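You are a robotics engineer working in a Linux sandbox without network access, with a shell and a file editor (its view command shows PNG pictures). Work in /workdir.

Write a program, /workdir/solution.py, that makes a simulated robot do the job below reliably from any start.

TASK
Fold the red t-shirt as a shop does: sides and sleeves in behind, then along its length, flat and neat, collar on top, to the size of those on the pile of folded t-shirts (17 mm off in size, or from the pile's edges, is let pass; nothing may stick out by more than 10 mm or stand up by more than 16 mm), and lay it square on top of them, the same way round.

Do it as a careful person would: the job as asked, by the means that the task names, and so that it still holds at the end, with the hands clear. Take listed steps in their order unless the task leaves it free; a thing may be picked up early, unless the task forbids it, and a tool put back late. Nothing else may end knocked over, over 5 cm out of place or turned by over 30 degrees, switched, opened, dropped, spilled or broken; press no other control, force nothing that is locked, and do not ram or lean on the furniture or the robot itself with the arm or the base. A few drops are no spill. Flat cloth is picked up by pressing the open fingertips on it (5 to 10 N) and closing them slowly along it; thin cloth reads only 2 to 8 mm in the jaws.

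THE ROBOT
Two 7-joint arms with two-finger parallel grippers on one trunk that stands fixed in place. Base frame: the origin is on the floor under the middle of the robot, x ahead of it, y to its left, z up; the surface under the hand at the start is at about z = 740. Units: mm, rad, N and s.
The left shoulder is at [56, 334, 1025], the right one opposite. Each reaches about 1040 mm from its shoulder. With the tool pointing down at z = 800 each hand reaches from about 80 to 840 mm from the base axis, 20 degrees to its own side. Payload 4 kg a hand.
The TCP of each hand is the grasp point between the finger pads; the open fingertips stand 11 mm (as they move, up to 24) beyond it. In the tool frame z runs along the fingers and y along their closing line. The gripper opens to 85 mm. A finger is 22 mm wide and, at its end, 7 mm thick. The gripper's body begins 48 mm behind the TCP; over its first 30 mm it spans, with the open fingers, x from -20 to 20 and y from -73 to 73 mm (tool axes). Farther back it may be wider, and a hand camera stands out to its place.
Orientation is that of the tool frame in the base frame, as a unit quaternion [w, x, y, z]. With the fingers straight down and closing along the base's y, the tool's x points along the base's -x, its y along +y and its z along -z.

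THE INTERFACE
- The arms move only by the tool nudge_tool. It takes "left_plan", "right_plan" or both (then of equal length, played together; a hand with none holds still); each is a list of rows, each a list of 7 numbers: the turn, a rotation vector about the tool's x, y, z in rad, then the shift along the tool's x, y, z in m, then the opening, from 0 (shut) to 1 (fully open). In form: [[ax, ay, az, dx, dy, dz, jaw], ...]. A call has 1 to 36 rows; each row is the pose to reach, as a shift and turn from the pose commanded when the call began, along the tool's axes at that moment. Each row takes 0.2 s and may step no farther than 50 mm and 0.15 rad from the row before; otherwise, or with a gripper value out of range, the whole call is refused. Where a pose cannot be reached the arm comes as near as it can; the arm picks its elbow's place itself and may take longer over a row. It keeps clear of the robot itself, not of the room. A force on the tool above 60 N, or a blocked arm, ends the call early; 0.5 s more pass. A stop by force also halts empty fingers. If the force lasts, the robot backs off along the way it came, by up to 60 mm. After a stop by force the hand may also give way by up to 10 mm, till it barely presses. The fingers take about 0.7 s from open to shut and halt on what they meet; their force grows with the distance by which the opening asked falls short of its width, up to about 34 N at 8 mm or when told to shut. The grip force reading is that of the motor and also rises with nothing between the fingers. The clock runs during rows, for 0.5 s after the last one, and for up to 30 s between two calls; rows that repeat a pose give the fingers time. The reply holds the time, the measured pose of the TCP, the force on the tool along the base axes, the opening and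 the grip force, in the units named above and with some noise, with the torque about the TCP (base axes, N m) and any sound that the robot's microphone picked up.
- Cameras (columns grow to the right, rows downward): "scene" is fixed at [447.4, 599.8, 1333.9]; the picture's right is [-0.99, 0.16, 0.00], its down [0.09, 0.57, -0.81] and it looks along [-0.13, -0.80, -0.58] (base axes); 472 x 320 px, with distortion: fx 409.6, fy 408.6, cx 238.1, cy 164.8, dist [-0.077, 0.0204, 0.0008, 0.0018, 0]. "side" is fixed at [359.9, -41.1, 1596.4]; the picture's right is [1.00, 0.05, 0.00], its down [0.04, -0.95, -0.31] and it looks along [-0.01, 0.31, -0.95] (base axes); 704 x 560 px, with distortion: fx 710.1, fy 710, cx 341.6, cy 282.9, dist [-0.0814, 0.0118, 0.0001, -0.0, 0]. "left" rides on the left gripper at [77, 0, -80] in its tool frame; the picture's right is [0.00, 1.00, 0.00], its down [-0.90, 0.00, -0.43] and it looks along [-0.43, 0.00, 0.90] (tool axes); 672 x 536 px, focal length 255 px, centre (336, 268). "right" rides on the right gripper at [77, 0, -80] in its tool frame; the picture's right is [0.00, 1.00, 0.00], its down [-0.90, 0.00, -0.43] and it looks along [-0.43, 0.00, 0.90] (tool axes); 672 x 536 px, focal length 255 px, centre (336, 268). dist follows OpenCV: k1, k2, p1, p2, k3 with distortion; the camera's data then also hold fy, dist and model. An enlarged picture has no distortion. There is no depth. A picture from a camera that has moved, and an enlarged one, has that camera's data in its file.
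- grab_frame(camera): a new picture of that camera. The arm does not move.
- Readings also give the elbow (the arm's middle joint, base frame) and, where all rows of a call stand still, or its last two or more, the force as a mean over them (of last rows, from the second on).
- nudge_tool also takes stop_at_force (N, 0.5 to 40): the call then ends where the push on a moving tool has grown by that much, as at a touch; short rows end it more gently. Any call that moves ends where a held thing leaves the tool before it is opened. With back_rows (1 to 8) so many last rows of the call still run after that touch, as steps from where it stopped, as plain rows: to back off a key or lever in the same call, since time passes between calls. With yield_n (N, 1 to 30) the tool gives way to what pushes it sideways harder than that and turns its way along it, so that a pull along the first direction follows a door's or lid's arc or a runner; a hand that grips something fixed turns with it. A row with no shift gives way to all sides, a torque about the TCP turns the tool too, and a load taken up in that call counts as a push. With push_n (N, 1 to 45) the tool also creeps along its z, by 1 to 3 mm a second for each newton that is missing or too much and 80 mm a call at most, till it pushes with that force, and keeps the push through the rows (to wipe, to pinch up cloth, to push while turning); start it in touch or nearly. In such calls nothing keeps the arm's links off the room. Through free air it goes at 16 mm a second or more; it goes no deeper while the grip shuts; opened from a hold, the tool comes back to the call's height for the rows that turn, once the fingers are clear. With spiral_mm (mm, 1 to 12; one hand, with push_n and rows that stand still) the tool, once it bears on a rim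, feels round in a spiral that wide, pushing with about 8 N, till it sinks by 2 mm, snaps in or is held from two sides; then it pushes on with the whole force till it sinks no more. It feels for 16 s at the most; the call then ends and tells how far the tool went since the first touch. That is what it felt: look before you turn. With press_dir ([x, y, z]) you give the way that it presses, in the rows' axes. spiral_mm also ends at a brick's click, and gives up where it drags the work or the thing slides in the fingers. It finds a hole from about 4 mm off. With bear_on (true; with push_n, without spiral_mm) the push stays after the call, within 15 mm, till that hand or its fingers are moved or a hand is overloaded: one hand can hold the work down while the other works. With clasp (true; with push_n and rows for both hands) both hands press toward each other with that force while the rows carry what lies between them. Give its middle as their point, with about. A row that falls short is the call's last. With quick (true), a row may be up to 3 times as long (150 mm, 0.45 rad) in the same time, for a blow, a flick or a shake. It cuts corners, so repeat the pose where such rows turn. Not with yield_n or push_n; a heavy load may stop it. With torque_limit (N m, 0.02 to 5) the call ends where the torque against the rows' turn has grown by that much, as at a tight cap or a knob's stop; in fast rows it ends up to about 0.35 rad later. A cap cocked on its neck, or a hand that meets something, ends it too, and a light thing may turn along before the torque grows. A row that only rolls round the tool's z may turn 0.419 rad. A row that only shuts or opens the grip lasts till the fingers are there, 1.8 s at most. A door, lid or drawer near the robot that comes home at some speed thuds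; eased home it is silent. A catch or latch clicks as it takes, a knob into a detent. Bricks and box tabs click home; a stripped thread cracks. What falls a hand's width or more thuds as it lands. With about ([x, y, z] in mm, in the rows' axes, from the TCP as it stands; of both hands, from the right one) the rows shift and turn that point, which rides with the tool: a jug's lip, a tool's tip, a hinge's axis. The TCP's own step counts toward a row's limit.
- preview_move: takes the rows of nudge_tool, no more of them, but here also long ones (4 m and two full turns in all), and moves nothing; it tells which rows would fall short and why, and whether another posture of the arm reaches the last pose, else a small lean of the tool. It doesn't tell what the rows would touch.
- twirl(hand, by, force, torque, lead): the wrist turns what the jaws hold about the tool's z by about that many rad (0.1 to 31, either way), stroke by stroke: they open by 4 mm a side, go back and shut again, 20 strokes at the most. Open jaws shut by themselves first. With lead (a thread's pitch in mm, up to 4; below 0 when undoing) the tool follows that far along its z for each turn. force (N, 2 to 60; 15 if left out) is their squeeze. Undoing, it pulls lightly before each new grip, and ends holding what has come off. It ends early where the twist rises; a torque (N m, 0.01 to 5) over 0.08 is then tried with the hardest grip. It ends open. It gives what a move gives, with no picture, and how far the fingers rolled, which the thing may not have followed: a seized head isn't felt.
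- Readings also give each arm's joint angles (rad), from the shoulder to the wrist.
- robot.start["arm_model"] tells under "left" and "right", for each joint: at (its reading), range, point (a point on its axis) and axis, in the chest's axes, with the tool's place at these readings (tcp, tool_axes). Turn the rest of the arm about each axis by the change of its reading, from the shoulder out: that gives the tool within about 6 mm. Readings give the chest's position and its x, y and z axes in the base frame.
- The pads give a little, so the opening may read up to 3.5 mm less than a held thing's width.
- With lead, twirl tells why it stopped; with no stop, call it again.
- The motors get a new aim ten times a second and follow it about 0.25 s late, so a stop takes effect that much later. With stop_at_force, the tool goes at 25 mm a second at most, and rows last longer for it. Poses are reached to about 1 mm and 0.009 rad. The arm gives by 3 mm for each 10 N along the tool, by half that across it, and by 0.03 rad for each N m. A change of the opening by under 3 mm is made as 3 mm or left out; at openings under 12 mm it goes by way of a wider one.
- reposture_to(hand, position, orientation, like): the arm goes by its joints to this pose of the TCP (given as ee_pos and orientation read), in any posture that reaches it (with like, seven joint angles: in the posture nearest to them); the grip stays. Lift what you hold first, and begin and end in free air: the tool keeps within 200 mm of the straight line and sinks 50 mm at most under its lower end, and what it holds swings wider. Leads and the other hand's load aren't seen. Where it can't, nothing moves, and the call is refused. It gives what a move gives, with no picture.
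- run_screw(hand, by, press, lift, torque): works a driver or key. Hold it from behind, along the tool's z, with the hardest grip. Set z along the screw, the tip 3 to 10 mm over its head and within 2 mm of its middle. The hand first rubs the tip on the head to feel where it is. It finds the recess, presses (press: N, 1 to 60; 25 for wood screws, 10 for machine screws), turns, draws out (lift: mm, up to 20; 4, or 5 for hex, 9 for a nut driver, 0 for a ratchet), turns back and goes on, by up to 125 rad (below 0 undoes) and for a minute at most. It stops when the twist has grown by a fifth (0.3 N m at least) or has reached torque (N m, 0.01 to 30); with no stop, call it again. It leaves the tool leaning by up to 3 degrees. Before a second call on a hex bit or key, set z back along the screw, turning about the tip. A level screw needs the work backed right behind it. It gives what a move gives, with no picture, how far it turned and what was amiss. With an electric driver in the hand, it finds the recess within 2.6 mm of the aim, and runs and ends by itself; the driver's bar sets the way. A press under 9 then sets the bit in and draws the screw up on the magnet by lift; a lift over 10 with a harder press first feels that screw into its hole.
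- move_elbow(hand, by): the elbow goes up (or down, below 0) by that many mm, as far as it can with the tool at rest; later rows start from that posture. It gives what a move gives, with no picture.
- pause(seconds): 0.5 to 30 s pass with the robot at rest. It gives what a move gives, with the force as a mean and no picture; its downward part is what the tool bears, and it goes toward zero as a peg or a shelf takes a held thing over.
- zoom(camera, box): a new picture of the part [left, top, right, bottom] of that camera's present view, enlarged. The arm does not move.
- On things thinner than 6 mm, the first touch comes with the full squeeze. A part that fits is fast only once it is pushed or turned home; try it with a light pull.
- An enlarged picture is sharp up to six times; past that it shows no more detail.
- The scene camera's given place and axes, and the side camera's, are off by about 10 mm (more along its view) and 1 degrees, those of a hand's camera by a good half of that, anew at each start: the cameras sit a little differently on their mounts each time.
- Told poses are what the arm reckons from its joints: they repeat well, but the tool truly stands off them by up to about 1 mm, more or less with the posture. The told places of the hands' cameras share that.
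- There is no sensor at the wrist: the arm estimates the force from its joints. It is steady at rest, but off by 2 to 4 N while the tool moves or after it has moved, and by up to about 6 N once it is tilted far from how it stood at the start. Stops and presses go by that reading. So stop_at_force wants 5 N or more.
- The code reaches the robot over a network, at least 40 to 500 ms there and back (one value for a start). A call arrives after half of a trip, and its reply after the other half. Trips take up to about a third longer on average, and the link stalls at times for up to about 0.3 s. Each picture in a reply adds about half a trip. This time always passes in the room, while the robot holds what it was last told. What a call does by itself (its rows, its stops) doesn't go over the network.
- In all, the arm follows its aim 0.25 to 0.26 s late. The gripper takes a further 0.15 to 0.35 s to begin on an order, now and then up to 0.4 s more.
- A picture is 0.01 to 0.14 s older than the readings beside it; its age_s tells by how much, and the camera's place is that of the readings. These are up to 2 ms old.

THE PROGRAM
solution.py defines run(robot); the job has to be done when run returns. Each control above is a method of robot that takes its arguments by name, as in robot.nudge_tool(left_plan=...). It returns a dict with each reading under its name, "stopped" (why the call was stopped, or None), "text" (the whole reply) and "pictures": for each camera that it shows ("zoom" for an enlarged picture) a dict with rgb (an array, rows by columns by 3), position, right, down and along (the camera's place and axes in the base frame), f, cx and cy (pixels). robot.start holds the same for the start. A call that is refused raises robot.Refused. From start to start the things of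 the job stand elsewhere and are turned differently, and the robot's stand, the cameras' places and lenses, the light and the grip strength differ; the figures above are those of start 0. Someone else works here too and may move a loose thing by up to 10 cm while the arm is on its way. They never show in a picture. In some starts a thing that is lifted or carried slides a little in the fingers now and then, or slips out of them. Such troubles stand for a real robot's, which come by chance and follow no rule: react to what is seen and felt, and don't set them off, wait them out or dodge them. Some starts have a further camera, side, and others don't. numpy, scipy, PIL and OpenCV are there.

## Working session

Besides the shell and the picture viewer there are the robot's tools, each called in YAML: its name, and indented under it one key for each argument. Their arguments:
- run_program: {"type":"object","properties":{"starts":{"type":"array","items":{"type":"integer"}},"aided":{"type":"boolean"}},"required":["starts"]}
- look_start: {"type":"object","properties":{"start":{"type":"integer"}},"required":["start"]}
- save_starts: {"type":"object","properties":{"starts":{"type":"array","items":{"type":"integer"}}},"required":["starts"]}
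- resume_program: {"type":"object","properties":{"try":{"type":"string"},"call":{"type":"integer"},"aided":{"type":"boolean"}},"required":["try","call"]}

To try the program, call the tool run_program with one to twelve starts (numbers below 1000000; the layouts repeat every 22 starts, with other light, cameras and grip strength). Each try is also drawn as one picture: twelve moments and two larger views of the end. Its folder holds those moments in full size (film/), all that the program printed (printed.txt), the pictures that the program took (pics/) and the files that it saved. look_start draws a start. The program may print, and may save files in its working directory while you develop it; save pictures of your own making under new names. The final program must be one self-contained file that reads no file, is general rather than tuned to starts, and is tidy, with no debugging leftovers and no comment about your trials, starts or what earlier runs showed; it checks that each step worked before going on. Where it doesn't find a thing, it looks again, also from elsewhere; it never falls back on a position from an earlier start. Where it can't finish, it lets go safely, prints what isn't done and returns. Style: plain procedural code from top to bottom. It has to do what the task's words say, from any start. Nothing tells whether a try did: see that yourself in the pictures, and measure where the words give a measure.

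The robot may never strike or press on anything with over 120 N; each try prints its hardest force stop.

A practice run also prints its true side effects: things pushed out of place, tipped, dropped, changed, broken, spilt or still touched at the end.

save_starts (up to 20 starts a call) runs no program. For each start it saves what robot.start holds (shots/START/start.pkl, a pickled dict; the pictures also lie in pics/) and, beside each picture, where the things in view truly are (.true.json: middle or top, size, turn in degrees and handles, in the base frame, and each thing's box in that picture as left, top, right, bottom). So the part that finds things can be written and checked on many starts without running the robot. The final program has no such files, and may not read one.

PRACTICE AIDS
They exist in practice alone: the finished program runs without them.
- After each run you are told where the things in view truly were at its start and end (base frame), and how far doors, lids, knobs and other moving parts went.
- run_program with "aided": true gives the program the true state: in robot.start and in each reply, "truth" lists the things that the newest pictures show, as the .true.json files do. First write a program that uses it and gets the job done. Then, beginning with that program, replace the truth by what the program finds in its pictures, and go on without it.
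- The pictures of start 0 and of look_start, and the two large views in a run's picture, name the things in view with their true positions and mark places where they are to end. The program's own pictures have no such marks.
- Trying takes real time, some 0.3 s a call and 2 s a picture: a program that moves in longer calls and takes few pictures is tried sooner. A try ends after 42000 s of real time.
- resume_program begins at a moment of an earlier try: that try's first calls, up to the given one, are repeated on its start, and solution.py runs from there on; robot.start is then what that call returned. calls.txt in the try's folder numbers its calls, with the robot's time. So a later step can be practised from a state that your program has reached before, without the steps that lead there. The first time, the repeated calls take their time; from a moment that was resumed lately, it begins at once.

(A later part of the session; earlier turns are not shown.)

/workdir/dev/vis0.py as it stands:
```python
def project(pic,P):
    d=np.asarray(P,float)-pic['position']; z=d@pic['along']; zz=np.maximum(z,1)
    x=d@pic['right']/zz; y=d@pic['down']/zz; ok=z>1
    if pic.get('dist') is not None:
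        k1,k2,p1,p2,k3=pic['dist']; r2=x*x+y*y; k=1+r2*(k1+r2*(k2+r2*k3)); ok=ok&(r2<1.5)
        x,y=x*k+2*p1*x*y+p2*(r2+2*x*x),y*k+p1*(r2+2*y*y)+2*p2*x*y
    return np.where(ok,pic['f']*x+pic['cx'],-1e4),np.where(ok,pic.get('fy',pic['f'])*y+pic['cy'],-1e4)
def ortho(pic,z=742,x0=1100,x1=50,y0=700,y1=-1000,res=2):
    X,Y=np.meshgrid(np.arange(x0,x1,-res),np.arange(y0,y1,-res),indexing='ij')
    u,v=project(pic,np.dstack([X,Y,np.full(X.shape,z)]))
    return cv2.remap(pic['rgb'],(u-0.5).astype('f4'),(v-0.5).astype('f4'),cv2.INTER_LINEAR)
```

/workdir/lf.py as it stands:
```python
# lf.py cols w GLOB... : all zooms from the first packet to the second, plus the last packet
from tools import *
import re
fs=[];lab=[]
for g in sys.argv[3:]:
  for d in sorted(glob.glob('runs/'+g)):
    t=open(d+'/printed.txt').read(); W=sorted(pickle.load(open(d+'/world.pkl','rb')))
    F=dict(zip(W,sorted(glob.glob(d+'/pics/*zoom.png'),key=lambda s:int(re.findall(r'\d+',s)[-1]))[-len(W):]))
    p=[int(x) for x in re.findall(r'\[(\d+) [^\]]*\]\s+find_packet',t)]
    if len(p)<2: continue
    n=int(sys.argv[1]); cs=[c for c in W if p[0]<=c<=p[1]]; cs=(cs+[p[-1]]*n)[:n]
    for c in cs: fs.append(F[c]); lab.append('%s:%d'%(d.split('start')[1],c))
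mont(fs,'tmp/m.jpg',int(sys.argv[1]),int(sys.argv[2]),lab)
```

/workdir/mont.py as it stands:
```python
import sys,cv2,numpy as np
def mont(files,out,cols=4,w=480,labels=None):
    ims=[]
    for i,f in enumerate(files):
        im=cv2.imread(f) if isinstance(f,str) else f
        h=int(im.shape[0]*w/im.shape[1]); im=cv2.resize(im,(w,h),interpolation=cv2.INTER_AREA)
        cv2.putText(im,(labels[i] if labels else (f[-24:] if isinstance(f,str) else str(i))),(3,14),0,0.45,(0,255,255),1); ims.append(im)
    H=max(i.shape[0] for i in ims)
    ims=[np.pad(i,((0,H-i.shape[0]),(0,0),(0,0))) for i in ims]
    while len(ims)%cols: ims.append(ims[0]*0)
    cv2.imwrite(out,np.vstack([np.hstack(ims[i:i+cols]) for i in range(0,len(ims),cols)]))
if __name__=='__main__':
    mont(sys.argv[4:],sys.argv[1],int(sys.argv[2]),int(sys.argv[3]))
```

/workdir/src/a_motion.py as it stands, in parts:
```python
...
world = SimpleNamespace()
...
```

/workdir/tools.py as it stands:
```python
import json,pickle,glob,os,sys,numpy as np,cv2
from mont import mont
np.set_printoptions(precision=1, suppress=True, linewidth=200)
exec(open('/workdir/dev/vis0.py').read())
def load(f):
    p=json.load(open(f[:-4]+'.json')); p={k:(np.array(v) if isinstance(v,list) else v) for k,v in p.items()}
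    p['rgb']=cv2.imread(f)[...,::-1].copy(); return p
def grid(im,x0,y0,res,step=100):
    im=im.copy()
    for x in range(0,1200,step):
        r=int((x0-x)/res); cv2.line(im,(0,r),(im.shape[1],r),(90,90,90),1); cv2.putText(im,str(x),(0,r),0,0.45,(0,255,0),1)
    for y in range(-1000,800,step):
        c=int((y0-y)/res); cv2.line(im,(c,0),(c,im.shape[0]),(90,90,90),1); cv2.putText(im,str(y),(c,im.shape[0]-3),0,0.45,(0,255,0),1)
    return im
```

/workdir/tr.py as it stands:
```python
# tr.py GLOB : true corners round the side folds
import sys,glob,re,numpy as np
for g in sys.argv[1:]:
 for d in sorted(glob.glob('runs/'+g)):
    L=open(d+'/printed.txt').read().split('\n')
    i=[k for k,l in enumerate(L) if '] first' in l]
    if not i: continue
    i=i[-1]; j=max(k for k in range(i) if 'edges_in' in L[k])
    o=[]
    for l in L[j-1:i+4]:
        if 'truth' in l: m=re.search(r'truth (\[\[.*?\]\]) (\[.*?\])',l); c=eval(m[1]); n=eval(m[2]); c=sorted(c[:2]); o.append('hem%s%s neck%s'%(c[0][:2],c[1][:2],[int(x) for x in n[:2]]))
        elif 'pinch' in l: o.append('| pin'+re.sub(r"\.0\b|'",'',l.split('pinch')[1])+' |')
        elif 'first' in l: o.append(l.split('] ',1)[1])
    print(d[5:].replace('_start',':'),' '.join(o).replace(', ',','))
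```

run_program:
  starts: [112,118,100,119,124,352,111,113,117,121,104,107]
  aided: true

```text
start 112: the program ran to its end; ended at 274 s after 106 calls; force stops 0; side effects: none; picture: runs/041_start112/film.png
truly, at the start (base frame, mm): red t-shirt middle [540.0, 145.0, 762.0], its own corners (two of the hem, then the upper outer ends) [[490.0, 130.0, 745.0], [507.0, 142.0, 742.0], [586.0, 95.0, 741.0], [443.0, 209.0, 741.0]], the middle of its top edge [580.0, 197.0, 742.0], 23% lying open; folded teal t-shirt middle [587.0, -322.0, 771.0], turned -92.0 degrees; folded yellow t-shirt middle [597.0, -321.0, 750.0], turned -95.0 degrees
truly, at the end (base frame, mm): red t-shirt middle [601.0, -325.0, 792.0], its own corners (two of the hem, then the upper outer ends) [[688.0, -300.0, 783.0], [676.0, -422.0, 774.0], [710.0, -361.0, 774.0], [699.0, -229.0, 751.0]], the middle of its top edge [654.0, -342.0, 785.0], 30% lying open; folded teal t-shirt middle [587.0, -322.0, 771.0], turned -92.0 degrees; folded yellow t-shirt middle [597.0, -321.0, 750.0], turned -95.0 degrees

start 118: the program ran to its end; ended at 299 s after 92 calls; force stops 0; side effects: none; picture: runs/041_start118/film.png
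truly, at the start (base frame, mm): red t-shirt middle [477.0, -17.0, 762.0], its own corners (two of the hem, then the upper outer ends) [[427.0, -3.0, 745.0], [448.0, -2.0, 742.0], [489.0, -85.0, 741.0], [430.0, 88.0, 741.0]], the middle of its top edge [539.0, 4.0, 742.0], 23% lying open; folded teal t-shirt middle [386.0, -342.0, 771.0], turned -73.0 degrees; folded yellow t-shirt middle [395.0, -331.0, 750.0], turned -76.0 degrees
truly, at the end (base frame, mm): red t-shirt middle [398.0, -340.0, 793.0], its own corners (two of the hem, then the upper outer ends) [[461.0, -281.0, 783.0], [485.0, -379.0, 783.0], [517.0, -346.0, 759.0], [449.0, -232.0, 758.0]], the middle of its top edge [416.0, -317.0, 784.0], 29% lying open; folded teal t-shirt middle [386.0, -342.0, 771.0], turned -73.0 degrees; folded yellow t-shirt middle [395.0, -331.0, 750.0], turned -76.0 degrees

start 100: the program ran to its end; ended at 277 s after 102 calls; force stops 0; side effects: none; picture: runs/041_start100/film.png
truly, at the start (base frame, mm): red t-shirt middle [518.0, -172.0, 762.0], its own corners (two of the hem, then the upper outer ends) [[467.0, -166.0, 745.0], [487.0, -162.0, 742.0], [540.0, -237.0, 741.0], [456.0, -75.0, 741.0]], the middle of its top edge [576.0, -141.0, 742.0], 23% lying open; folded teal t-shirt middle [465.0, -430.0, 771.0], turned -58.0 degrees; folded yellow t-shirt middle [470.0, -425.0, 750.0], turned -60.0 degrees
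truly, at the end (base frame, mm): red t-shirt middle [478.0, -437.0, 794.0], its own corners (two of the hem, then the upper outer ends) [[470.0, -337.0, 783.0], [556.0, -435.0, 783.0], [607.0, -445.0, 786.0], [522.0, -297.0, 759.0]], the middle of its top edge [516.0, -407.0, 783.0], 29% lying open; folded teal t-shirt middle [465.0, -430.0, 771.0], turned -58.0 degrees; folded yellow t-shirt middle [470.0, -425.0, 750.0], turned -60.0 degrees

start 119: the program ran to its end; ended at 277 s after 92 calls; force stops 0; side effects: none; picture: runs/041_start119/film.png
truly, at the start (base frame, mm): red t-shirt middle [454.0, -148.0, 762.0], its own corners (two of the hem, then the upper outer ends) [[404.0, -133.0, 745.0], [425.0, -133.0, 742.0], [465.0, -215.0, 741.0], [408.0, -42.0, 741.0]], the middle of its top edge [516.0, -127.0, 742.0], 23% lying open; folded teal t-shirt middle [580.0, -483.0, 771.0], turned -110.0 degrees; folded yellow t-shirt middle [589.0, -480.0, 750.0], turned -112.0 degrees
truly, at the end (base frame, mm): red t-shirt middle [587.0, -482.0, 791.0], its own corners (two of the hem, then the upper outer ends) [[685.0, -481.0, 783.0], [622.0, -600.0, 780.0], [658.0, -585.0, 786.0], [713.0, -417.0, 743.0]], the middle of its top edge [639.0, -492.0, 783.0], 30% lying open; folded teal t-shirt middle [580.0, -483.0, 771.0], turned -110.0 degrees; folded yellow t-shirt middle [589.0, -480.0, 750.0], turned -112.0 degrees

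start 124: the program ran to its end; ended at 236 s after 79 calls; force stops 0; side effects: none; picture: runs/041_start124/film.png
truly, at the start (base frame, mm): red t-shirt middle [494.0, -371.0, 762.0], its own corners (two of the hem, then the upper outer ends) [[443.0, -364.0, 745.0], [463.0, -360.0, 742.0], [515.0, -436.0, 741.0], [434.0, -273.0, 741.0]], the middle of its top edge [552.0, -342.0, 742.0], 23% lying open; folded teal t-shirt middle [497.0, -727.0, 771.0], turned -115.0 degrees; folded yellow t-shirt middle [506.0, -722.0, 750.0], turned -118.0 degrees
truly, at the end (base frame, mm): red t-shirt middle [568.0, -141.0, 754.0], its own corners (two of the hem, then the upper outer ends) [[532.0, -206.0, 791.0], [573.0, -167.0, 803.0], [542.0, -67.0, 766.0], [612.0, -89.0, 758.0]], the middle of its top edge [580.0, 19.0, 742.0], 34% lying open; folded teal t-shirt middle [497.0, -727.0, 771.0], turned -115.0 degrees

start 352: the program ran to its end; ended at 271 s after 93 calls; force stops 0; side effects: none; picture: runs/041_start352/film.png
truly, at the start (base frame, mm): red t-shirt middle [438.0, 69.0, 762.0], its own corners (two of the hem, then the upper outer ends) [[389.0, 51.0, 745.0], [405.0, 64.0, 742.0], [487.0, 21.0, 741.0], [338.0, 127.0, 741.0]], the middle of its top edge [475.0, 123.0, 742.0], 23% lying open; folded teal t-shirt middle [531.0, -301.0, 771.0], turned -65.0 degrees; folded yellow t-shirt middle [538.0, -295.0, 750.0], turned -68.0 degrees
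truly, at the end (base frame, mm): red t-shirt middle [512.0, -312.0, 793.0], its own corners (two of the hem, then the upper outer ends) [[563.0, -237.0, 786.0], [628.0, -336.0, 786.0], [564.0, -326.0, 788.0], [500.0, -234.0, 790.0]], the middle of its top edge [620.0, -270.0, 783.0], 30% lying open; folded teal t-shirt middle [531.0, -301.0, 771.0], turned -65.0 degrees; folded yellow t-shirt middle [538.0, -295.0, 750.0], turned -68.0 degrees

start 111: the program ran to its end; ended at 291 s after 91 calls; force stops 0; side effects: none; picture: runs/041_start111/film.png
truly, at the start (base frame, mm): red t-shirt middle [601.0, -105.0, 762.0], its own corners (two of the hem, then the upper outer ends) [[549.0, -112.0, 745.0], [567.0, -103.0, 742.0], [639.0, -161.0, 741.0], [515.0, -28.0, 741.0]], the middle of its top edge [648.0, -60.0, 742.0], 23% lying open; folded teal t-shirt middle [638.0, -524.0, 771.0], turned -69.0 degrees; folded yellow t-shirt middle [646.0, -516.0, 750.0], turned -71.0 degrees
truly, at the end (base frame, mm): red t-shirt middle [608.0, -534.0, 792.0], its own corners (two of the hem, then the upper outer ends) [[671.0, -463.0, 784.0], [714.0, -605.0, 775.0], [671.0, -581.0, 787.0], [623.0, -453.0, 797.0]], the middle of its top edge [714.0, -474.0, 783.0], 32% lying open; folded teal t-shirt middle [638.0, -524.0, 771.0], turned -69.0 degrees; folded yellow t-shirt middle [646.0, -516.0, 750.0], turned -71.0 degrees

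start 113: the program ran to its end; ended at 289 s after 94 calls; force stops 0; side effects: none; picture: runs/041_start113/film.png
truly, at the start (base frame, mm): red t-shirt middle [553.0, 156.0, 762.0], its own corners (two of the hem, then the upper outer ends) [[501.0, 147.0, 745.0], [520.0, 157.0, 742.0], [593.0, 101.0, 741.0], [464.0, 231.0, 741.0]], the middle of its top edge [599.0, 203.0, 742.0], 23% lying open; folded teal t-shirt middle [441.0, -292.0, 771.0], turned -108.0 degrees; folded yellow t-shirt middle [451.0, -291.0, 750.0], turned -110.0 degrees
truly, at the end (base frame, mm): red t-shirt middle [422.0, -289.0, 793.0], its own corners (two of the hem, then the upper outer ends) [[518.0, -269.0, 785.0], [469.0, -373.0, 790.0], [435.0, -349.0, 792.0], [481.0, -258.0, 795.0]], the middle of its top edge [534.0, -325.0, 783.0], 30% lying open; folded teal t-shirt middle [441.0, -292.0, 771.0], turned -107.0 degrees; folded yellow t-shirt middle [451.0, -291.0, 750.0], turned -110.0 degrees

start 117: the program ran to its end; ended at 261 s after 93 calls; force stops 0; side effects: none; picture: runs/041_start117/film.png
truly, at the start (base frame, mm): red t-shirt middle [580.0, 66.0, 762.0], its own corners (two of the hem, then the upper outer ends) [[528.0, 61.0, 745.0], [547.0, 69.0, 742.0], [615.0, 8.0, 741.0], [498.0, 147.0, 741.0]], the middle of its top edge [630.0, 109.0, 742.0], 23% lying open; folded teal t-shirt middle [638.0, -275.0, 771.0], turned -114.0 degrees; folded yellow t-shirt middle [647.0, -270.0, 750.0], turned -117.0 degrees
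truly, at the end (base frame, mm): red t-shirt middle [625.0, -265.0, 793.0], its own corners (two of the hem, then the upper outer ends) [[741.0, -245.0, 788.0], [661.0, -366.0, 785.0], [619.0, -319.0, 796.0], [692.0, -231.0, 797.0]], the middle of its top edge [733.0, -304.0, 783.0], 31% lying open; folded teal t-shirt middle [638.0, -275.0, 771.0], turned -114.0 degrees; folded yellow t-shirt middle [647.0, -270.0, 750.0], turned -117.0 degrees

start 121: the program ran to its end; ended at 262 s after 90 calls; force stops 0; side effects: none; picture: runs/041_start121/film.png
truly, at the start (base frame, mm): red t-shirt middle [625.0, -94.0, 762.0], its own corners (two of the hem, then the upper outer ends) [[574.0, -109.0, 745.0], [592.0, -97.0, 742.0], [670.0, -145.0, 741.0], [529.0, -29.0, 741.0]], the middle of its top edge [666.0, -44.0, 742.0], 23% lying open
truly, at the end (base frame, mm): red t-shirt middle [651.0, -429.0, 792.0], its own corners (two of the hem, then the upper outer ends) [[705.0, -351.0, 785.0], [763.0, -461.0, 784.0], [700.0, -473.0, 791.0], [675.0, -439.0, 797.0]], the middle of its top edge [750.0, -373.0, 783.0], 31% lying open; folded teal t-shirt middle [676.0, -420.0, 771.0], turned -68.0 degrees; folded yellow t-shirt middle [684.0, -412.0, 750.0], turned -71.0 degrees

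start 104: the program ran to its end; ended at 248 s after 90 calls; force stops 0; side effects: none; picture: runs/041_start104/film.png
truly, at the start (base frame, mm): red t-shirt middle [627.0, -117.0, 762.0], its own corners (two of the hem, then the upper outer ends) [[577.0, -129.0, 745.0], [594.0, -118.0, 742.0], [671.0, -169.0, 741.0], [534.0, -49.0, 741.0]], the middle of its top edge [670.0, -67.0, 742.0], 23% lying open; folded teal t-shirt middle [664.0, -405.0, 771.0], turned -92.0 degrees; folded yellow t-shirt middle [674.0, -403.0, 750.0], turned -94.0 degrees
truly, at the end (base frame, mm): red t-shirt middle [648.0, -406.0, 793.0], its own corners (two of the hem, then the upper outer ends) [[736.0, -352.0, 786.0], [719.0, -487.0, 783.0], [679.0, -476.0, 798.0], [686.0, -349.0, 793.0]], the middle of its top edge [760.0, -398.0, 783.0], 29% lying open; folded teal t-shirt middle [664.0, -405.0, 771.0], turned -92.0 degrees; folded yellow t-shirt middle [674.0, -403.0, 750.0], turned -94.0 degrees

start 107: the program ran to its end; ended at 324 s after 94 calls; force stops 0; side effects: none; picture: runs/041_start107/film.png
truly, at the start (base frame, mm): red t-shirt middle [548.0, -81.0, 762.0], its own corners (two of the hem, then the upper outer ends) [[498.0, -94.0, 745.0], [516.0, -83.0, 742.0], [593.0, -132.0, 741.0], [454.0, -14.0, 741.0]], the middle of its top edge [590.0, -30.0, 742.0], 23% lying open; folded teal t-shirt middle [566.0, -488.0, 771.0], turned -83.0 degrees; folded yellow t-shirt middle [578.0, -478.0, 750.0], turned -85.0 degrees
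truly, at the end (base frame, mm): red t-shirt middle [545.0, -497.0, 792.0], its own corners (two of the hem, then the upper outer ends) [[617.0, -435.0, 785.0], [637.0, -584.0, 776.0], [589.0, -550.0, 794.0], [563.0, -452.0, 799.0]], the middle of its top edge [655.0, -467.0, 783.0], 30% lying open; folded teal t-shirt middle [566.0, -488.0, 771.0], turned -83.0 degrees; folded yellow t-shirt middle [578.0, -478.0, 750.0], turned -85.0 degrees
```

```bash
cd /workdir && python3 sm.py '041_*' 70; python3 lf.py 5 380 041_start{352,111,113,117,121,104,107} && cp tmp/m.jpg tmp/m1.jpg;  python3 lf.py 5 260 041_start{112,118,100,119}
```

```text
100: L12 v1 D22 H34 first49[86,89] strip55 98+95..76+102 P63[219,195]^775 P67[219,195]^775 P76[249,213]^838 vs[-130,-118][119,96]-4 P82[241,221]^820 vs[-124,-117][121,105]-4 <relief 14217 24 38> P90[241,220]^820 vs[-123,-116][121,105]-4 <relief 14336 26 38> <Not right yet: it doesn't lie square on the pile>
104: L16 v0 D18 H31 first44[86,89] strip50 98+90..77+100 P58[218,193]^777 P62[219,193]^777 <slants [(48,48),(51,45),(45,21),(36,9),(21,12)]> P72[224,217]^822 vs[-122,-108][103,109]1 P78[231,217]^813 vs[-126,-107][108,110]2 <relief 26031 22 30> <Not right yet: it doesn't lie square on the pile>
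107: L19 v0 D20 H33 first48[80,84] strip54 113+66..74+109 P62[218,190]^780 P66[218,191]^780 <slants [(36,48),(30,48),(30,33),(27,24),(12,24)]> P76[232,212]^818 vs[-128,-113][103,99]-0 P82[238,212]^809 vs[-130,-114][106,97]-1 <relief 25441 16 24> <Not right yet: it doesn't lie square on the pile>
111: L1 v0 D18 H30 first45[80,84] strip51 81+107..74+103 P59[217,200]^779 P63[218,200]^779 <slants [(12,63),(15,60),(9,51),(9,45),(9,42)]> P73[231,217]^815 vs[-135,-113][98,105]1 P79[236,217]^809 vs[-137,-112][101,106]2 <relief 28034 18 28> <Not right yet: it doesn't lie square on the pile>
112: L2 v1 D18 H30 first45[85,94] strip51 106+79..81+94 P59[217,190]^783 P63[216,190]^783 P72[240,207]^837 vs[-116,-114][128,117]13 P78[235,212]^824 vs[-114,-111][126,116]10 <relief 17740 16 36> P86[235,213]^821 vs[-113,-111][126,116]10 <relief 16320 18 34> P94[235,213]^821 vs[-113,-112][126,116]10 <relief 17458 20 34> <Not right yet: a part of it stands up>
113: L3 v0 D20 H32 first47[85,88] strip53 125+64..74+102 P61[221,192]^776 P65[221,192]^776 <slants [(30,6),(27,6),(9,6),(9,6),(9,6)]> P74[233,211]^816 vs[-124,-109][109,101]0 P82[237,209]^809 vs[-125,-108][111,101]0 <relief 25740 18 26> <Not right yet: it doesn't lie square on the pile>
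117: L7 v0 D20 H32 first47[85,92] strip53 126+57..75+103 P61[215,196]^774 P65[216,195]^774 <slants [(54,6),(51,6),(30,6),(9,6),(9,6)]> <peek the box must be [left,top,right,bottom]> P74[230,221]^819 vs[-121,-107][106,115]1 P80[236,215]^810 vs[-123,-104][111,112]2 <relief 25567 20 28> <Not right yet: it doesn't lie square on the pile>
118: L8 v1 D18 H30 first45[85,93] strip51 100+83..86+99 P59[220,191]^775 P63[221,191]^775 P74[251,196]^832 vs[-122,-111][122,104]12 P80[247,202]^817 vs[-118,-116][123,100]11 <relief 21731 22 34> <Not right yet: it doesn't lie square on the pile>
119: L9 v1 D20 H32 first47[64,88] strip53 61+126..77+103 P61[221,201]^775 P65[221,201]^775 P74[240,215]^833 vs[-122,-119][115,117]13 P80[233,227]^820 vs[-120,-117][110,125]11 <relief 16947 22 34> <Not right yet: it doesn't lie square on the pile>
121: L11 v0 D18 H31 first44[85,86] strip50 114+67..82+102 P58[216,194]^782 P62[216,194]^782 <slants [(18,51),(21,48),(24,36),(12,30),(9,30)]> P72[229,214]^818 vs[-135,-106][96,108]1 P78[238,214]^809 vs[-139,-106][100,107]0 <relief 24803 18 26> <Not right yet: it doesn't lie square on the pile>
124: L14 v1 D22 H34 first49[90,92] strip55 146+35..80+98 <pinch failed {'left': [612,-371,-2,-2,-6,7,0],'right': [470,-367,-2,-1> <Not right yet: the cloth wasn't caught>
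352: L0 v0 D20 H33 first48[94,95] strip54 136+50..80+98 P62[217,191]^779 P66[217,191]^779 <slants [(24,15),(15,15),(12,6),(9,6),(9,6)]> P75[236,208]^816 vs[-127,-113][104,95]-2 P81[240,206]^811 vs[-128,-113][106,94]-3 <relief 27514 20 28> <Not right yet: it doesn't lie square on the pile>
```

View /workdir/tmp/m1.jpg

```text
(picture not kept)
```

View /workdir/tmp/m.jpg

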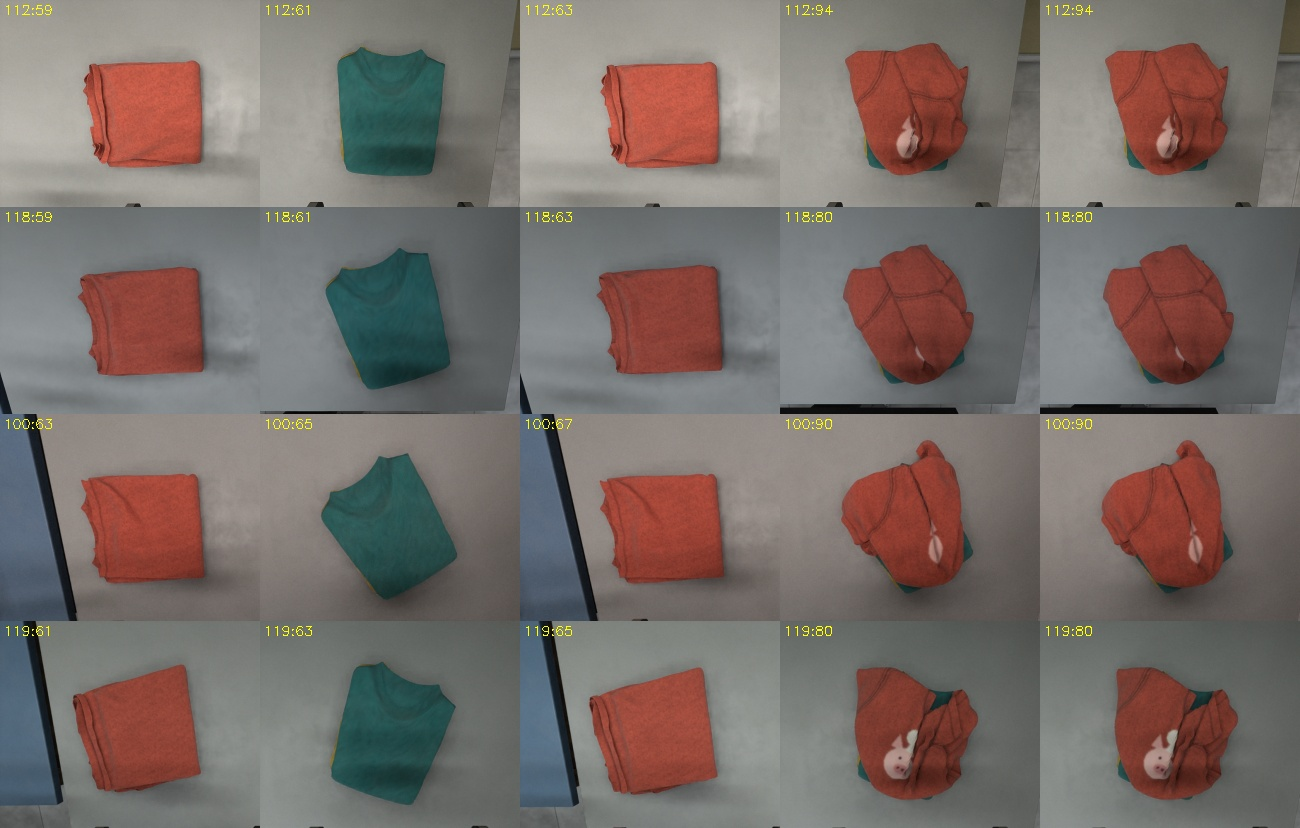

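```bash
cd /workdir && for s in 352 111 113 117 121 104 107; do echo == $s; grep -h -E "\] sides" runs/041_start$s/printed.txt | cut -d']' -f2- | sed 's/\.0//g;s/, /,/g'; grep -h -E "find_packet" runs/041_start$s/printed.txt | sed -n '1p;3p;4p' | grep -o "w \[[^]]*\]" | tr '\n' ' '; grep truth runs/041_start$s/printed.txt | tail -1 | python3 -c "
import sys,re,numpy as np
l=sys.stdin.read(); c=np.array(eval(l.split('corners')[1])); print(np.linalg.norm(c-np.roll(c,1,0),axis=1).round())"; done; cat shots/0/pics/*right.true.json | head -c 1500; python3 tr.py '041_*'
```

```text
== 352
 sides [[136,134,127,118,112,105,99,91,85,80],[50,55,60,66,72,78,81,90,95,98]] [186,189,188,184,184,183,180,182,181,179]
w [187, 189, 185] w [182, 200, 202] w [182, 201, 201] [197. 173. 200. 193.]
== 111
 sides [[81,82,80,79,79,79,78,78,77,74],[107,109,108,107,107,108,109,108,107,103]] [187,191,188,186,186,187,187,186,184,177]
w [196, 195, 189] w [192, 208, 199] w [192, 211, 200] [210. 178. 200. 194.]
== 113
 sides [[125,120,113,106,100,94,89,83,79,74],[64,69,73,76,82,88,93,97,100,102]] [189,189,186,182,182,182,182,180,180,176]
w [186, 190, 190] w [186, 201, 205] w [181, 202, 204] [167. 206. 198. 213.]
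== 117
 sides [[126,121,115,106,102,96,91,87,82,75],[57,61,66,73,79,85,90,95,99,103]] [183,182,181,179,181,181,181,182,181,178]
w [188, 190, 193] w [186, 207, 202] w [186, 206, 201] [174. 206. 196. 203.]
== 121
 sides [[114,113,108,104,100,97,94,91,89,82],[67,71,76,79,85,89,94,99,102,102]] [181,184,184,183,185,187,188,191,191,184]
w [194, 191, 187] w [185, 204, 212] w [184, 204, 213] [213. 174. 200. 207.]
== 104
 sides [[98,96,92,89,88,87,86,85,84,77],[90,91,91,92,94,96,98,100,101,100]] [188,187,183,181,182,184,185,185,185,177]
w [191, 189, 192] w [188, 208, 215] w [186, 208, 212] [207. 173. 191. 208.]
== 107
 sides [[113,109,106,100,95,91,87,83,80,74],[66,70,74,78,85,92,97,102,105,109]] [179,179,179,178,180,182,184,185,185,183]
w [186, 188, 187] w [182, 203, 209] w [179, 206, 210] [205. 168. 199. 198.]
{"time_s": 0.0, "things": [{"name": "red t-shirt", "centre": [438.0, 69.0, 762.0], "corners": [[319.0, 115.0, 755.0], [375.0, -24.0, 742.0], [529.0, 29.0, 750.0], [419.0, 182.0, 760.0]], "top_z": 810.0, "own_corners": [[389.0, 51.0, 745.0], [405.0, 64.0, 742.0], [487.0, 21.0, 741.0], [338.0, 126.0, 741.0]], "lies_open": 0.23, "neck": [475.0, 122.0, 742.0], "box": [391, 0, 603, 211]}, {"name": "folded teal t-shirt", "centre": [531.0, -301.0, 771.0], "size": [189.0, 229.0, 21.0], "yaw": -65.0, "tilt": 0, "foot_top_z": [761.0, 782.0], "box": [55, 82, 271, 290]}, {"name": "folded yellow t-shirt", "centre": [538.0, -295.0, 750.0], "size": [189.0, 229.0, 21.0], "yaw": -68.0, "tilt": 0, "foot_top_z": [738.0, 762.0], "box": [178, 90, 280, 285]}]}041:100 hem[388,-137][704,-105] neck[508,294] | pin (l,[702,197],2.7,9) (r,[696,-92],2.4,2.1) | hem[399,-141][572,-119] neck[517,291] first [86.5,89.5] | pin (l,[344,161],4.1,11.5) (r,[407,-122],2.4,3.9) | hem[507,-129][560,-121] neck[517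,290]
041:104 hem[457,-118][753,-94] neck[550,297] | pin (l,[755,211],3.6,5.8) (r,[744,-78],2.3,3.2) | hem[467,-116][635,-113] neck[557,298] first [86.6,89.8] | pin (l,[392,165],4,10.8) (r,[459,-111],2.3,5.8) | hem[538,-111][623,-113] neck[561,297]
041:107 hem[390,-130][706,-93] neck[521,300] | pin (l,[712,210],3.2,5.3) (r,[693,-77],2.8,6) | hem[402,-133][593,-105] neck[528,299] first [80.0,84.4] | pin (l,[342,175],3.9,8.7) (r,[408,-113],2.3,8) | hem[486,-116][580,-107] neck[564,299]
041:111 hem[440,-134][753,-100] neck[556,300] | pin (l,[749,208],4.1,7.1) (r,[743,-84],2.4,0.9) | hem[453,-134][623,-112] neck[565,300] first [80.7,84.1] | pin (l,[400,172],3.2,11.2) (r,[458,-115],2.4,3.6) | hem[543,-120][614,-115] neck[561,299]
041:112 hem[387,-137][704,-93] neck[507,298] | pin (l,[704,210],2.4,6.8) (r,[694,-78],2.4,3.9) | hem[399,-138][589,-118] neck[513,297] first [85.0,94.8] | pin (l,[339,166],3.2,10.1) (r,[406,-118],2.4,1.8) | hem[514,-124][575,-125] neck[532,294]
041:113 hem[391,-129][710,-95] neck[511,302] | pin (l,[716,210],3.2,5) (r,[701,-82],2.5,5.9) | hem[403,-132][576,-113] neck[520,302] first [85.6,88.0] | pin (l,[345,171],4.3,9) (r,[415,-112],4.3,7.7) | hem[506,-116][560,-117] neck[557,300]
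041:117 hem[442,-108][754,-86] neck[575,312] | pin (l,[781,216],3.2,6) (r,[746,-67],2.4,6.6) | hem[453,-108][634,-96] neck[583,310] first [85.7,92.4] | pin (l,[399,187],4,9.1) (r,[462,-96],2.8,6.1) | hem[564,-103][612,-103] neck[624,310]
041:118 hem[388,-132][706,-94] neck[507,302] | pin (l,[698,212],4,8.6) (r,[696,-77],2.9,3.6) | hem[399,-132][579,-113] neck[516,303] first [85.2,93.6] | pin (l,[349,171],7.2,9.8) (r,[409,-113],5.2,4.4) | hem[509,-119][570,-115] neck[532,301]
041:119 hem[389,-188][703,-151] neck[505,244] | pin (l,[685,155],4.4,7.5) (r,[693,-133],2.3,7) | hem[402,-190][582,-165] neck[475,236] first [64.4,88.8] | pin (l,[346,111],3.1,9.7) (r,[409,-171],4,7.1) | hem[507,-179][571,-173] neck[474,234]
041:121 hem[445,-130][755,-97] neck[570,300] | pin (l,[773,208],3.2,4.1) (r,[743,-80],2.3,3.8) | hem[454,-133][633,-113] neck[569,300] first [85.4,86.9] | pin (l,[387,172],4.4,8.4) (r,[457,-116],2.3,4.9) | hem[545,-118][626,-115] neck[599,299]
041:124 hem[391,-393][704,-360] neck[512,43] | pin (l,[715,-53],3.9,3.6) (r,[698,-344],2.5,4.7) | hem[403,-397][582,-377] neck[516,40] first [90.9,92.4] | pin (l,[328,-92],2.8,6.6) (r,[411,-376],3.1,9.2) | hem[511,-375][564,-379] neck[573,43]
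041:352 hem[391,-126][704,-99] neck[516,306] | pin (l,[705,207],3,7.2) (r,[701,-86],2.2,5.1) | hem[403,-129][590,-111] neck[524,304] first [94.6,95.2] | pin (l,[340,174],4.8,10.6) (r,[413,-111],2.2,6) | hem[521,-108][572,-114] neck[566,305]
```

```bash
cd /workdir && cat > pe2.py <<'EOF'
# pe2.py cols w GLOB... : first, strip, peeks, first look on the pile
from tools import *
import re
fs=[];lab=[]
for g in sys.argv[3:]:
  for d in sorted(glob.glob('runs/'+g)):
    t=open(d+'/printed.txt').read(); W=sorted(pickle.load(open(d+'/world.pkl','rb')))
    F=dict(zip(W,sorted(glob.glob(d+'/pics/*zoom.png'),key=lambda s:int(re.findall(r'\d+',s)[-1]))[-len(W):]))
    c=lambda k:[int(x) for x in re.findall(r'\[(\d+) [^\]]*\]\s+'+k,t)]
    s=c('slants')
    cs=c('first')[-1:]+c('sides')[-1:]+([w for w in W if w>s[-1]] if s else [W[-1]]*3)
    for k in cs[:int(sys.argv[1])]: fs.append(F[k]); lab.append('%s:%d'%(d.split('start')[1],k))
mont(fs,'tmp/m.jpg',int(sys.argv[1]),int(sys.argv[2]),lab)
EOF
python3 pe2.py 4 400 041_start{111,113,117,104,107,124}
```

```text
(no output)
```

View /workdir/tmp/m.jpg

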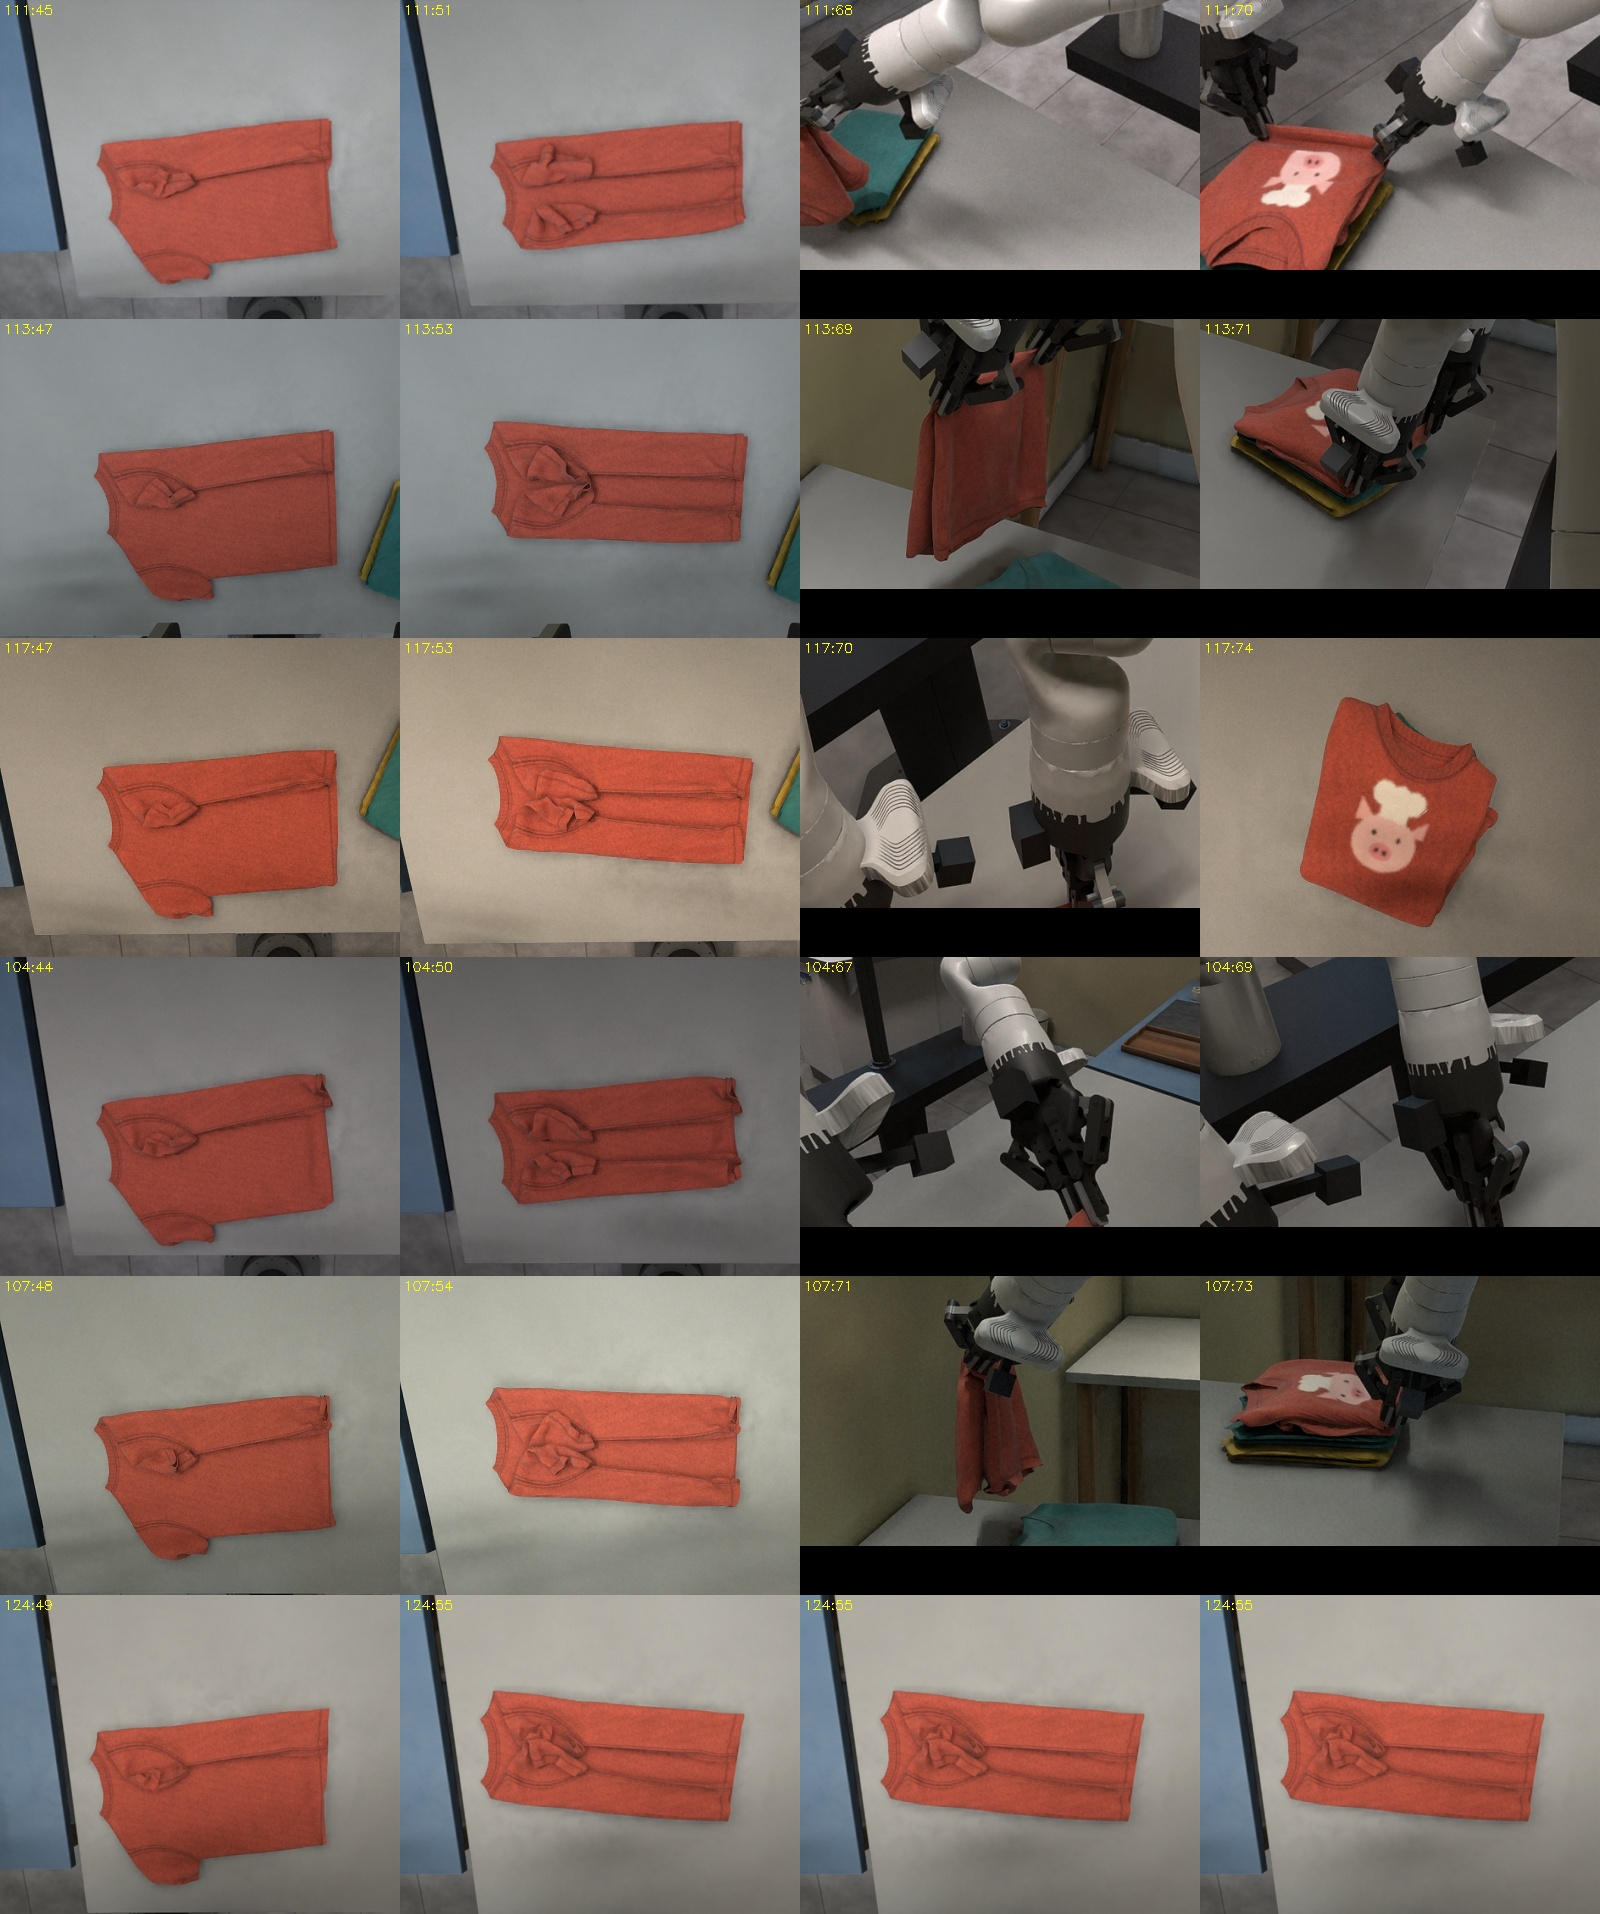

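```bash
cd /workdir && cat > tl.py <<'EOF'
# tl.py GLOB : true corners round the length fold
import sys,glob,re,numpy as np
for g in sys.argv[1:]:
 for d in sorted(glob.glob('runs/'+g)):
    L=open(d+'/printed.txt').read().split('\n')
    i=[k for k,l in enumerate(L) if '] sides' in l]
    if not i: continue
    i=i[-1]; T=[];P=[]
    for l in L[i-1:i+5]:
        if 'truth' in l: m=re.search(r'truth (\[\[.*?\]\]) (\[.*?\]).*corners (.*)',l); T.append((np.array(eval(m[1]))[:2,:2].mean(0),np.array(eval(m[2]))[:2],np.array(eval(m[3]))))
        elif 'pinch (' in l: P.append(eval('['+l.split('pinch')[1].replace(') (','),(')+']'))
    if len(T)<2 or not P: print(d,'-'); continue
    pm=(np.array(P[0][0][1])+P[0][1][1])/2; way=(pm-T[0][1])/np.linalg.norm(pm-T[0][1]); ax=np.array([way,[-way[1],way[0]]])
    f=lambda p:((p-T[0][1])@ax.T).round().astype(int).tolist()
    print(d[5:].replace('_start',':'),'ang',round(np.degrees(np.arctan2(*way[::-1]))),'pins',[(f(np.array(p[1])),p[2],p[3]) for p in P[0]],'x',P[0][0][1][0],'hem',f(T[0][0]),'-> neck',f(T[1][1]),'hem',f(T[1][0]),'cor',sorted(f(T[1][2])))
EOF
python3 tl.py '04[01]_*' | sed 's/, /,/g'; grep -A3 fold_length runs/041_start124/printed.txt | cut -c1-300
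```

```text
040:100 ang -90 pins [([409,78],3.5,8.8),([409,-78],5.1,7.2)] x 617.0 hem [415,-3] -> neck [-12,1] hem [19,5] cor [[-5,90],[-3,-86],[200,-89],[208,99]]
040:111 ang -87 pins [([408,77],3.5,4.8),([417,-77],3.5,5.4)] x 666.0 hem [420,-6] -> neck [9,-2] hem [28,-20] cor [[11,87],[30,-105],[222,-97],[222,89]]
040:112 ang -85 pins [([411,74],3.6,7.4),([411,-74],4.8,5.5)] x 618.0 hem [418,0] -> neck [-20,1] hem [14,10] cor [[-13,-86],[-7,98],[200,-84],[207,93]]
040:113 ang -85 pins [([413,73],3.6,8.9),([411,-73],3.6,6.4)] x 618.0 hem [415,-1] -> neck [5,-1] hem [27,-1] cor [[12,86],[17,-92],[208,102],[225,-85]]
040:117 ang -88 pins [([413,76],4.0,4.3),([414,-76],3.6,7.4)] x 687.0 hem [419,2] -> neck [3,-1] hem [29,23] cor [[5,-76],[24,104],[218,-87],[222,102]]
040:118 ang -96 pins [([410,77],4.3,6.5),([410,-77],5.6,7.7)] x 610.0 hem [417,-1] -> neck [-9,0] hem [27,0] cor [[-4,-90],[4,95],[209,-96],[214,93]]
040:119 ang -85 pins [([412,78],6.1,6.8),([415,-78],3.1,7.3)] x 627.0 hem [417,0] -> neck [6,-2] hem [22,-13] cor [[19,94],[20,-99],[217,97],[223,-92]]
040:121 ang -85 pins [([399,75],3.6,7.0),([411,-75],6.0,7.3)] x 675.0 hem [417,-1] -> neck [7,0] hem [20,-1] cor [[18,-96],[20,95],[215,94],[219,-93]]
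040:352 ang -86 pins [([414,77],4.4,7.1),([417,-77],3.7,7.9)] x 622.0 hem [420,-1] -> neck [-18,-6] hem [33,13] cor [[-7,-96],[-6,104],[207,-86],[210,101]]
041:100 ang -87 pins [([410,72],3.5,7.2),([415,-72],3.5,5.0)] x 609.0 hem [415,-4] -> neck [6,0] hem [11,2] cor [[15,-90],[19,99],[211,89],[215,-89]]
041:104 ang -86 pins [([398,73],5.3,8.2),([407,-73],4.0,7.7)] x 663.0 hem [409,-11] -> neck [8,2] hem [17,-10] cor [[19,-86],[21,97],[210,96],[217,-87]]
041:107 ang -95 pins [([397,72],4.8,8.7),([416,-72],4.4,8.7)] x 605.0 hem [412,1] -> neck [7,-2] hem [8,-4] cor [[13,76],[18,-93],[209,87],[214,-88]]
041:111 ang -87 pins [([410,72],4.1,5.8),([414,-72],3.2,4.4)] x 658.0 hem [417,-8] -> neck [7,5] hem [6,-22] cor [[11,-86],[13,91],[204,92],[213,-95]]
041:112 ang -88 pins [([410,71],3.6,7.4),([412,-71],5.3,3.0)] x 614.0 hem [419,1] -> neck [7,-3] hem [2,-2] cor [[16,83],[20,-99],[207,-95],[210,81]]
041:113 ang -92 pins [([410,71],5.0,5.2),([413,-71],3.2,5.5)] x 613.0 hem [417,-9] -> neck [4,-2] hem [11,-6] cor [[12,87],[17,-95],[214,84],[215,-93]]
041:117 ang -95 pins [([411,71],4.0,7.3),([415,-71],4.4,6.1)] x 660.0 hem [415,-1] -> neck [6,10] hem [4,-8] cor [[8,-89],[16,97],[206,-92],[209,82]]
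041:118 ang -88 pins [([412,76],3.6,8.2),([415,-76],4.3,7.0)] x 620.0 hem [418,-5] -> neck [5,-1] hem [8,-9] cor [[10,76],[12,-91],[210,-93],[212,82]]
041:119 ang -80 pins [([409,72],3.6,6.1),([406,-72],4.4,8.1)] x 614.0 hem [415,-5] -> neck [7,8] hem [-7,-14] cor [[0,-85],[3,81],[201,94],[204,-91]]
041:121 ang -92 pins [([399,74],4.8,9.6),([419,-74],4.0,4.0)] x 661.0 hem [416,-1] -> neck [7,-2] hem [9,-8] cor [[9,77],[11,-91],[208,88],[215,-89]]
runs/041_start124 -
041:352 ang -93 pins [([415,72],4.1,5.5),([414,-72],4.1,6.0)] x 618.0 hem [416,1] -> neck [6,0] hem [6,7] cor [[13,-87],[14,87],[208,-83],[213,90]]
[55 182s r1509] fold_length
[62 209s r1856]   pinch failed {'left': [612.0, -371.0, -2.0, -2.0, -6.0, 7.0, 0.0], 'right': [470.0, -367.0, -2.0, -1.0, 6.0, 7.0, 0.0]}
Not right yet: the cloth wasn't caught
Not done: the red shirt isn't folded on the pile as it should be: the cloth wasn't caught
```

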